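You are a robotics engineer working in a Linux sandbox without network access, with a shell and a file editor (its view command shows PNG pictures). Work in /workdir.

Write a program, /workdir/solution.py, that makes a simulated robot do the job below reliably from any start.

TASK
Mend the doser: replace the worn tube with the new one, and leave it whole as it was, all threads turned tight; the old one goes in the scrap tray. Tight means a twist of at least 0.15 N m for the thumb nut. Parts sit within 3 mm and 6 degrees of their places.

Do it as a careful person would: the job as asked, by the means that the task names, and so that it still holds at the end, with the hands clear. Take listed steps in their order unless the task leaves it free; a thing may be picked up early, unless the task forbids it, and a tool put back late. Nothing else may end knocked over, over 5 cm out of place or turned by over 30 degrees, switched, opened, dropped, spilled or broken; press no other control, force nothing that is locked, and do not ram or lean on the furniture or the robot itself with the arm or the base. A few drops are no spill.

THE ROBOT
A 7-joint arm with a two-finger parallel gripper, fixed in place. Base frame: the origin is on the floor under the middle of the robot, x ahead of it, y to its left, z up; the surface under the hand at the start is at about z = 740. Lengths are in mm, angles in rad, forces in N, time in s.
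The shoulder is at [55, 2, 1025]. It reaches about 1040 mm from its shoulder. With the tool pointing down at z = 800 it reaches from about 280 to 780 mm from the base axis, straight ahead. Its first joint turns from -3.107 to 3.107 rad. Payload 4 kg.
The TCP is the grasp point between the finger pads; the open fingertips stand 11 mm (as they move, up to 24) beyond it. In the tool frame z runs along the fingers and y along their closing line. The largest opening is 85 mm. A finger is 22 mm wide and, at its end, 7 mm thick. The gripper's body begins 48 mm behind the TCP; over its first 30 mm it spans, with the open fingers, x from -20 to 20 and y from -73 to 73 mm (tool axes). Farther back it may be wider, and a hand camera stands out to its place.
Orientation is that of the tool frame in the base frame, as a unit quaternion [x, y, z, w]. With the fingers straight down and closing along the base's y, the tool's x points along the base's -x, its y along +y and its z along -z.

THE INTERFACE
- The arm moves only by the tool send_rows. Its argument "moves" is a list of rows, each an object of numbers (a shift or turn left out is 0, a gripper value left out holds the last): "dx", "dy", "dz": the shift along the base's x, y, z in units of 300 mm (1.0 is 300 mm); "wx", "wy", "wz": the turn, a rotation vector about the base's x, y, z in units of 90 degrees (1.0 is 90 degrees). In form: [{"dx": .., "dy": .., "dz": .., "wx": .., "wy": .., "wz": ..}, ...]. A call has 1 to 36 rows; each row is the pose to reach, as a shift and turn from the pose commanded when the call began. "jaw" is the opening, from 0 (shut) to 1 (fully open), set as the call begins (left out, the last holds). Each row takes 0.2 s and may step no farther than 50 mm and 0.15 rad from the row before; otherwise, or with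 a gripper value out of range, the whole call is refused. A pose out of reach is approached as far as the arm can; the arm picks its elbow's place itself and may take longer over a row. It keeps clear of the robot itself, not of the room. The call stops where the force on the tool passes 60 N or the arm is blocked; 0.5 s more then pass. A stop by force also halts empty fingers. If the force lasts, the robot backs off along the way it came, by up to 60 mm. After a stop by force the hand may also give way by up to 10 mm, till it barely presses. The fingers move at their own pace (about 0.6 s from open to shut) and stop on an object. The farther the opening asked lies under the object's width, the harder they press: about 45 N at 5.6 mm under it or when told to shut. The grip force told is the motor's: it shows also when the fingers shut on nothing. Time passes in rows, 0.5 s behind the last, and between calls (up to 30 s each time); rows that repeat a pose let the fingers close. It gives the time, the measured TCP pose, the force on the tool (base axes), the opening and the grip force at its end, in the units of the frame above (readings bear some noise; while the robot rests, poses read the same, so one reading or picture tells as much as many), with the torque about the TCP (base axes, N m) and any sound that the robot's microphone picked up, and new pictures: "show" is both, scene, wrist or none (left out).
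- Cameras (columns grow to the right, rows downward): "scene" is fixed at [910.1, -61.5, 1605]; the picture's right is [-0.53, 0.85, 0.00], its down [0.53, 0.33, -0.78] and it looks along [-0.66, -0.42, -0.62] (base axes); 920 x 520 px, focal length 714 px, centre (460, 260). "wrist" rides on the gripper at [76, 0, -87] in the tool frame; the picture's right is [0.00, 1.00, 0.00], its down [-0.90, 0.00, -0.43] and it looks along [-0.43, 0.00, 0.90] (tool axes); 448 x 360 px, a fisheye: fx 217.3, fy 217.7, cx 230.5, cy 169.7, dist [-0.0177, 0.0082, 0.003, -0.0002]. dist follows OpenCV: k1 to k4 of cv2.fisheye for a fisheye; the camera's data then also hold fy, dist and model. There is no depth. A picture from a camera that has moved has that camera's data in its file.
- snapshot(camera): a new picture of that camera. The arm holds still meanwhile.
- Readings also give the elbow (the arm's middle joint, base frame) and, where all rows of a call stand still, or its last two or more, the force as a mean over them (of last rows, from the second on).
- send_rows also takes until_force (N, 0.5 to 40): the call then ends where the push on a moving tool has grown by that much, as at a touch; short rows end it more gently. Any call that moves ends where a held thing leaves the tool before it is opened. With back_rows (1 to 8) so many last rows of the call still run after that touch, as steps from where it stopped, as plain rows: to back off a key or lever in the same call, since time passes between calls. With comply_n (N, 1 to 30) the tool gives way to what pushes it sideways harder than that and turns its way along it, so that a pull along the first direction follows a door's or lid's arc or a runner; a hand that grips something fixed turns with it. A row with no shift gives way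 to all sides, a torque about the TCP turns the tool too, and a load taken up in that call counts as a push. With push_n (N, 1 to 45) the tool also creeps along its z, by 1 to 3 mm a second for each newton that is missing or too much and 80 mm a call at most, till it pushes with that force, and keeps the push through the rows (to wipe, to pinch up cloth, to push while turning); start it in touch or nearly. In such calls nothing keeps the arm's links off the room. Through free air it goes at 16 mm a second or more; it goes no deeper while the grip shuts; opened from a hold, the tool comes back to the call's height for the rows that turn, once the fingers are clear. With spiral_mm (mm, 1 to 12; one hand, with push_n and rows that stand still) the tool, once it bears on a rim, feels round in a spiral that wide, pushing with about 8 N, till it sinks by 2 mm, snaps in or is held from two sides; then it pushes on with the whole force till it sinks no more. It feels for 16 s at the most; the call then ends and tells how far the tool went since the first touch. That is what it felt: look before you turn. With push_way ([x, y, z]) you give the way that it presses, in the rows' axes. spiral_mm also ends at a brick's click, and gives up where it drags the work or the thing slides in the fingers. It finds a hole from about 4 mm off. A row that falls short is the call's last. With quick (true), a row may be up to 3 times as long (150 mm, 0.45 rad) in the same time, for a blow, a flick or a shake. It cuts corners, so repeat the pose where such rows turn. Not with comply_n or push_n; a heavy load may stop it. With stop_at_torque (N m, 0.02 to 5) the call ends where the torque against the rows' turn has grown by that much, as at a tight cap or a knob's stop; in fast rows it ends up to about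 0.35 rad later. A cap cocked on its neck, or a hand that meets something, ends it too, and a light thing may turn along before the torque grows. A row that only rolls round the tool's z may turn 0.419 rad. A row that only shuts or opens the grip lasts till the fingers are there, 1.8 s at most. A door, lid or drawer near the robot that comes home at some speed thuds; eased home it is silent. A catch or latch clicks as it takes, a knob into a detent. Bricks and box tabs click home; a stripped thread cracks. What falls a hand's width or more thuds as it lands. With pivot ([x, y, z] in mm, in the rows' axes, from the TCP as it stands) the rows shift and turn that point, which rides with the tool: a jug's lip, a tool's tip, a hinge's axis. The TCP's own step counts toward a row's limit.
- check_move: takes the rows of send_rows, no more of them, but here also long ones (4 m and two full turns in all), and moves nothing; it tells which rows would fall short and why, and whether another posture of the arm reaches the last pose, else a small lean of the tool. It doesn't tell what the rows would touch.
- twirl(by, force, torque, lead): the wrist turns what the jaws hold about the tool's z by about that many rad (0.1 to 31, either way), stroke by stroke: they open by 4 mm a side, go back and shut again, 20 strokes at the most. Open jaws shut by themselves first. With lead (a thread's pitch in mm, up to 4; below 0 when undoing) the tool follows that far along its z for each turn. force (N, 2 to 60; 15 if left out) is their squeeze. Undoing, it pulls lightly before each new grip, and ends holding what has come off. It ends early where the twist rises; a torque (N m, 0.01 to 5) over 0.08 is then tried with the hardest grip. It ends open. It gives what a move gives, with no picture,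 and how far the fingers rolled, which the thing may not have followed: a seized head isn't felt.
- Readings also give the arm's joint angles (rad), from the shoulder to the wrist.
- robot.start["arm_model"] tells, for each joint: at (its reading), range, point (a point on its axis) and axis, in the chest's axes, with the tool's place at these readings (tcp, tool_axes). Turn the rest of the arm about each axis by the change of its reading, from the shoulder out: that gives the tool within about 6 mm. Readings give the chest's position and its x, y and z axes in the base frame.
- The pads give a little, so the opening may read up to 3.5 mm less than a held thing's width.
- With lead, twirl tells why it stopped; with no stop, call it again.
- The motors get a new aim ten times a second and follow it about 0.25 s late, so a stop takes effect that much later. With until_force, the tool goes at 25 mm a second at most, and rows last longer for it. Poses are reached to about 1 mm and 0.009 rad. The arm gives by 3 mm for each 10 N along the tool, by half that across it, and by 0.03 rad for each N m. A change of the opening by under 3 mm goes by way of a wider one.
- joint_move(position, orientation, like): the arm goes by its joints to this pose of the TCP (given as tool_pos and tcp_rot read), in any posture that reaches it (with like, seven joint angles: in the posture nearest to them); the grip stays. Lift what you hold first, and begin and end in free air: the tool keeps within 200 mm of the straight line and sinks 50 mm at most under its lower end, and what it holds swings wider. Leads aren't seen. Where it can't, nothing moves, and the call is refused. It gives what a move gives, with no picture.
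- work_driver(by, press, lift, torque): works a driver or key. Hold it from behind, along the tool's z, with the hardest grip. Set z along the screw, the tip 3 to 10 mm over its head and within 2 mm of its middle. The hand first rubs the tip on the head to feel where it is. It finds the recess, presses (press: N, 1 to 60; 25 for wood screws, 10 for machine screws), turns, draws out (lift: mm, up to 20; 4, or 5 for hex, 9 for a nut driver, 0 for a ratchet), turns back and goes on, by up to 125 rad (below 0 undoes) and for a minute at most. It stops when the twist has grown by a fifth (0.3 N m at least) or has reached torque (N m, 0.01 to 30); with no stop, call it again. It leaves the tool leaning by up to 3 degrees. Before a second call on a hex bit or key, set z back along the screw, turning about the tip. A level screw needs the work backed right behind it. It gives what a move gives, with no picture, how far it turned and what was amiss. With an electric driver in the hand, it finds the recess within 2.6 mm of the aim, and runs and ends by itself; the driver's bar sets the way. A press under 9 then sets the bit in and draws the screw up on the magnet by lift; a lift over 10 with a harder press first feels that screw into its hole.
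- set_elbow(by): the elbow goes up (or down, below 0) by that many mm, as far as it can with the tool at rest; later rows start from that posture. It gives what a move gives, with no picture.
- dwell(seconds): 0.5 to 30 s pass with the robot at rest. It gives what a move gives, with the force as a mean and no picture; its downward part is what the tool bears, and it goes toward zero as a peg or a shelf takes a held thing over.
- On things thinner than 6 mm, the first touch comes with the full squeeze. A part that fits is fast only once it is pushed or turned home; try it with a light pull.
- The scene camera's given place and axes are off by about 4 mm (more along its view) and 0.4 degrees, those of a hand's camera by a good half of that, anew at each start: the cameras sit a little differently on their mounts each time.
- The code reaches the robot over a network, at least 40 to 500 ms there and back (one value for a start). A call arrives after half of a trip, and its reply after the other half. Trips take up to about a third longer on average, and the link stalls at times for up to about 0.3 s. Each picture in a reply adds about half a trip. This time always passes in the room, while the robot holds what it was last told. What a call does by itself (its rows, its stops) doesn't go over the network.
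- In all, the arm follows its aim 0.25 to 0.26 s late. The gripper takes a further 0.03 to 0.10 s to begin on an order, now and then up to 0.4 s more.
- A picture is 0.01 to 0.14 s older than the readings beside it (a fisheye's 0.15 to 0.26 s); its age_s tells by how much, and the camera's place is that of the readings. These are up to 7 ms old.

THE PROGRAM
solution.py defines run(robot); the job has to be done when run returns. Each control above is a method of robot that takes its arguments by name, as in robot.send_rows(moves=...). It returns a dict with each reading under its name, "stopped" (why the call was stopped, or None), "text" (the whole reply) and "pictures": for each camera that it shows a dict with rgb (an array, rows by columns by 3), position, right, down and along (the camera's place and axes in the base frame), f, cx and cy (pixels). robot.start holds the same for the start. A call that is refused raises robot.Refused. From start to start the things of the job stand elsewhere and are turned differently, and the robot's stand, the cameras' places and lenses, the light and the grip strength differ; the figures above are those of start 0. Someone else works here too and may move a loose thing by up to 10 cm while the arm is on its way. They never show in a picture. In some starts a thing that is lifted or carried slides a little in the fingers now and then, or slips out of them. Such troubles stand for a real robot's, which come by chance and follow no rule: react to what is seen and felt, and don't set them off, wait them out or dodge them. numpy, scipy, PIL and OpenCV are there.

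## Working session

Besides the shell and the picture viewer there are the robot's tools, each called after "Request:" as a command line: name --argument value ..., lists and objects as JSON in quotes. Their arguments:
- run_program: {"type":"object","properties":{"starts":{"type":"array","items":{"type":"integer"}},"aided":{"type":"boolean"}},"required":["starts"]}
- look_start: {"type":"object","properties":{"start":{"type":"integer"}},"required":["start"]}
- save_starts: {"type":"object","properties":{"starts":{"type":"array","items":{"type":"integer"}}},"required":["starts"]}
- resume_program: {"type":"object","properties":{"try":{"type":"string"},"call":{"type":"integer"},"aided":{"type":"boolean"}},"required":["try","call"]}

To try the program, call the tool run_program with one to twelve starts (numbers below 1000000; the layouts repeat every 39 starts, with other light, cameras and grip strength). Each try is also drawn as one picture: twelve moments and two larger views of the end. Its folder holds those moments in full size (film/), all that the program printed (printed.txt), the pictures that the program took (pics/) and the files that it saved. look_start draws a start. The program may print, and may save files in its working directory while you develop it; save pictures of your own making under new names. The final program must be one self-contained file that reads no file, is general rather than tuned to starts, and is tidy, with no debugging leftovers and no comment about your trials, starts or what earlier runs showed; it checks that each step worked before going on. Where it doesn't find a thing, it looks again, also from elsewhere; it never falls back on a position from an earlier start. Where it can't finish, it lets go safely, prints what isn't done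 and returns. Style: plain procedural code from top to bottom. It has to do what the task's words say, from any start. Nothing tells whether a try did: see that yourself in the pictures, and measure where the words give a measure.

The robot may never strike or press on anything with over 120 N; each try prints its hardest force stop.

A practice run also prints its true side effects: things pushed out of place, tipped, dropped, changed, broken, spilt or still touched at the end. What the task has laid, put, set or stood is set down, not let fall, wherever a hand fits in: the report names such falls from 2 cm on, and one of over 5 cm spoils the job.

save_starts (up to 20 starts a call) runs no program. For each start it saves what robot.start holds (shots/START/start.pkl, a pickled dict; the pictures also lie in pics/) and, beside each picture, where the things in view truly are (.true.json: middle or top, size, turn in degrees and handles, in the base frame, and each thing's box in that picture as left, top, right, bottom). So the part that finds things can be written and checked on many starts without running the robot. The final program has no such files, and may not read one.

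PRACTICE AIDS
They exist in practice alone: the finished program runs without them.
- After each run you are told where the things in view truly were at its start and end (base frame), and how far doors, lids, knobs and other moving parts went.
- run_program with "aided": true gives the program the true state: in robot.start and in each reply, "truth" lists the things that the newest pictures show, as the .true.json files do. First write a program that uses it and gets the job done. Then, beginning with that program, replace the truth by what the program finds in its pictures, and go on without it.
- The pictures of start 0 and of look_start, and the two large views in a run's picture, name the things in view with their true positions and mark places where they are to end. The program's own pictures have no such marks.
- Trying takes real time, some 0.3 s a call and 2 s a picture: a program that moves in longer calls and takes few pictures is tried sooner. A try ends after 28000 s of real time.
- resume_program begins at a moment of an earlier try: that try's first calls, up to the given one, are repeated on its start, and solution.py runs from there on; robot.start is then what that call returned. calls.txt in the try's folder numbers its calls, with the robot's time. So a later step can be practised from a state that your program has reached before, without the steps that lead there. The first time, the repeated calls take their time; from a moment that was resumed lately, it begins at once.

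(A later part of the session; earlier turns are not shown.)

View /workdir/v/ev.png

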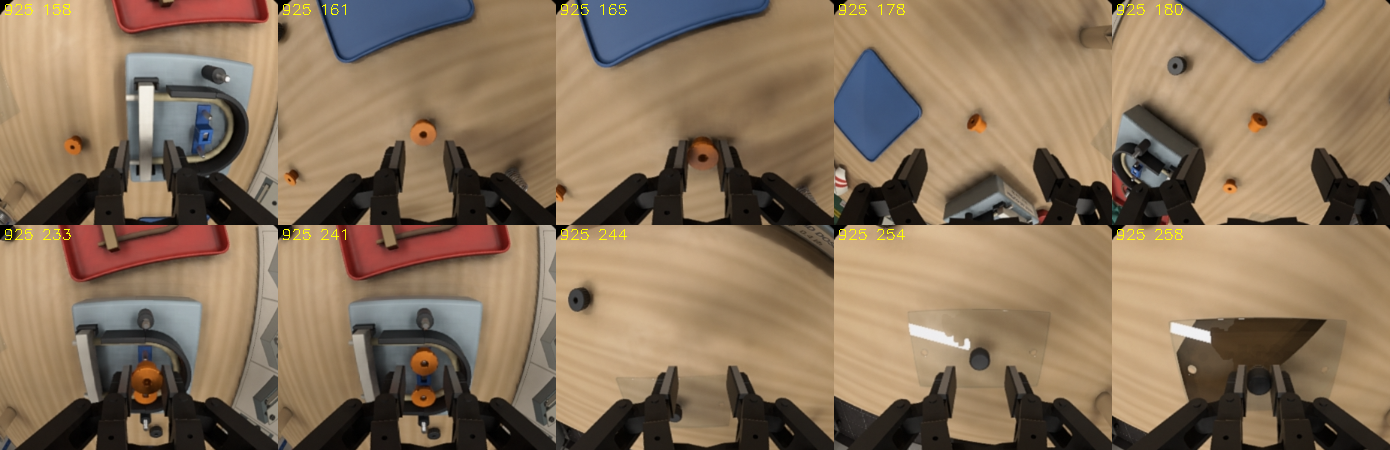

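View /workdir/runs/036_start925/film.png

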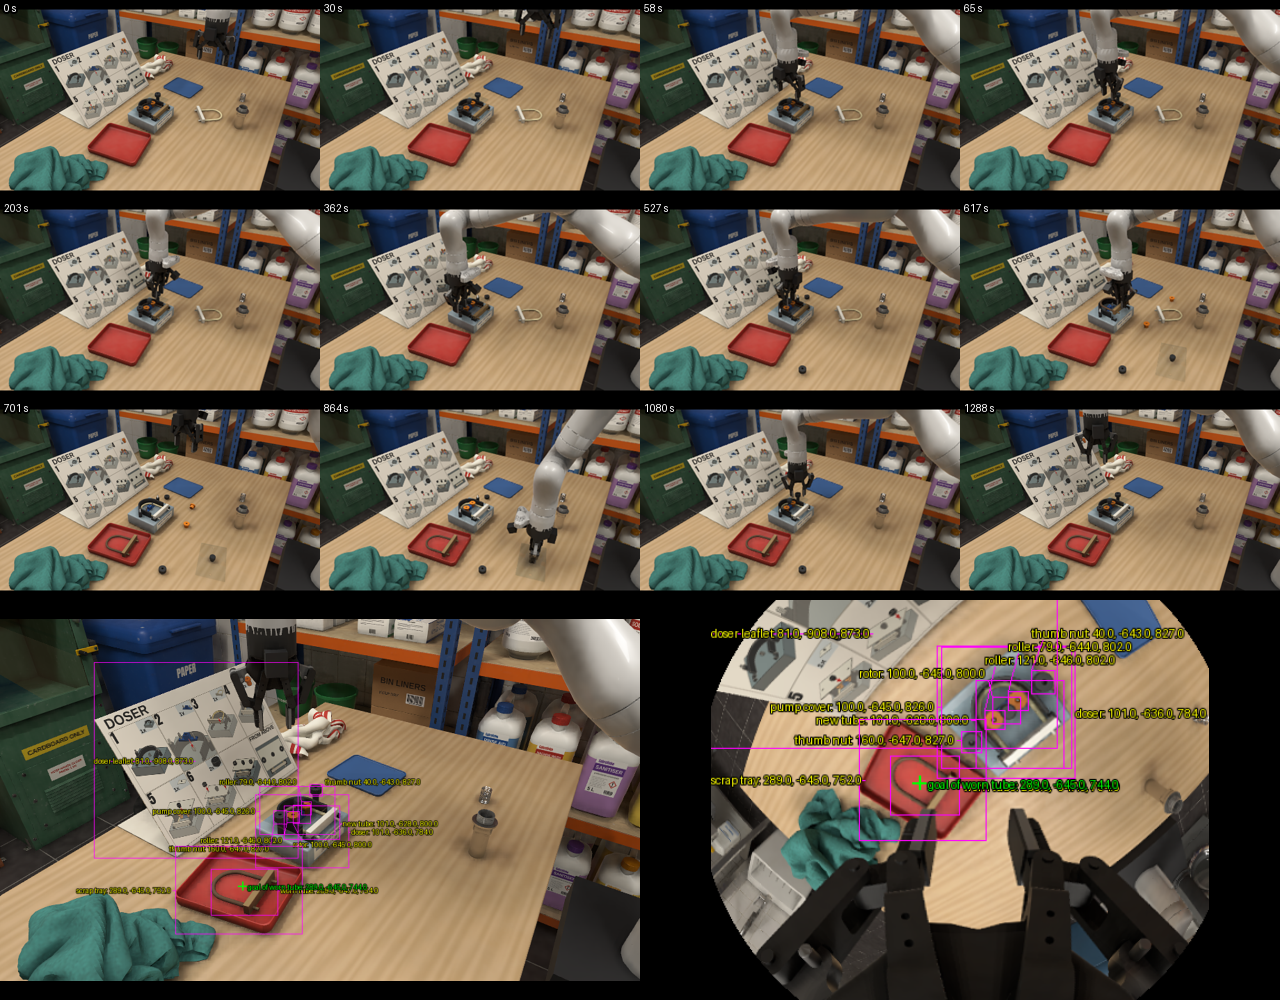

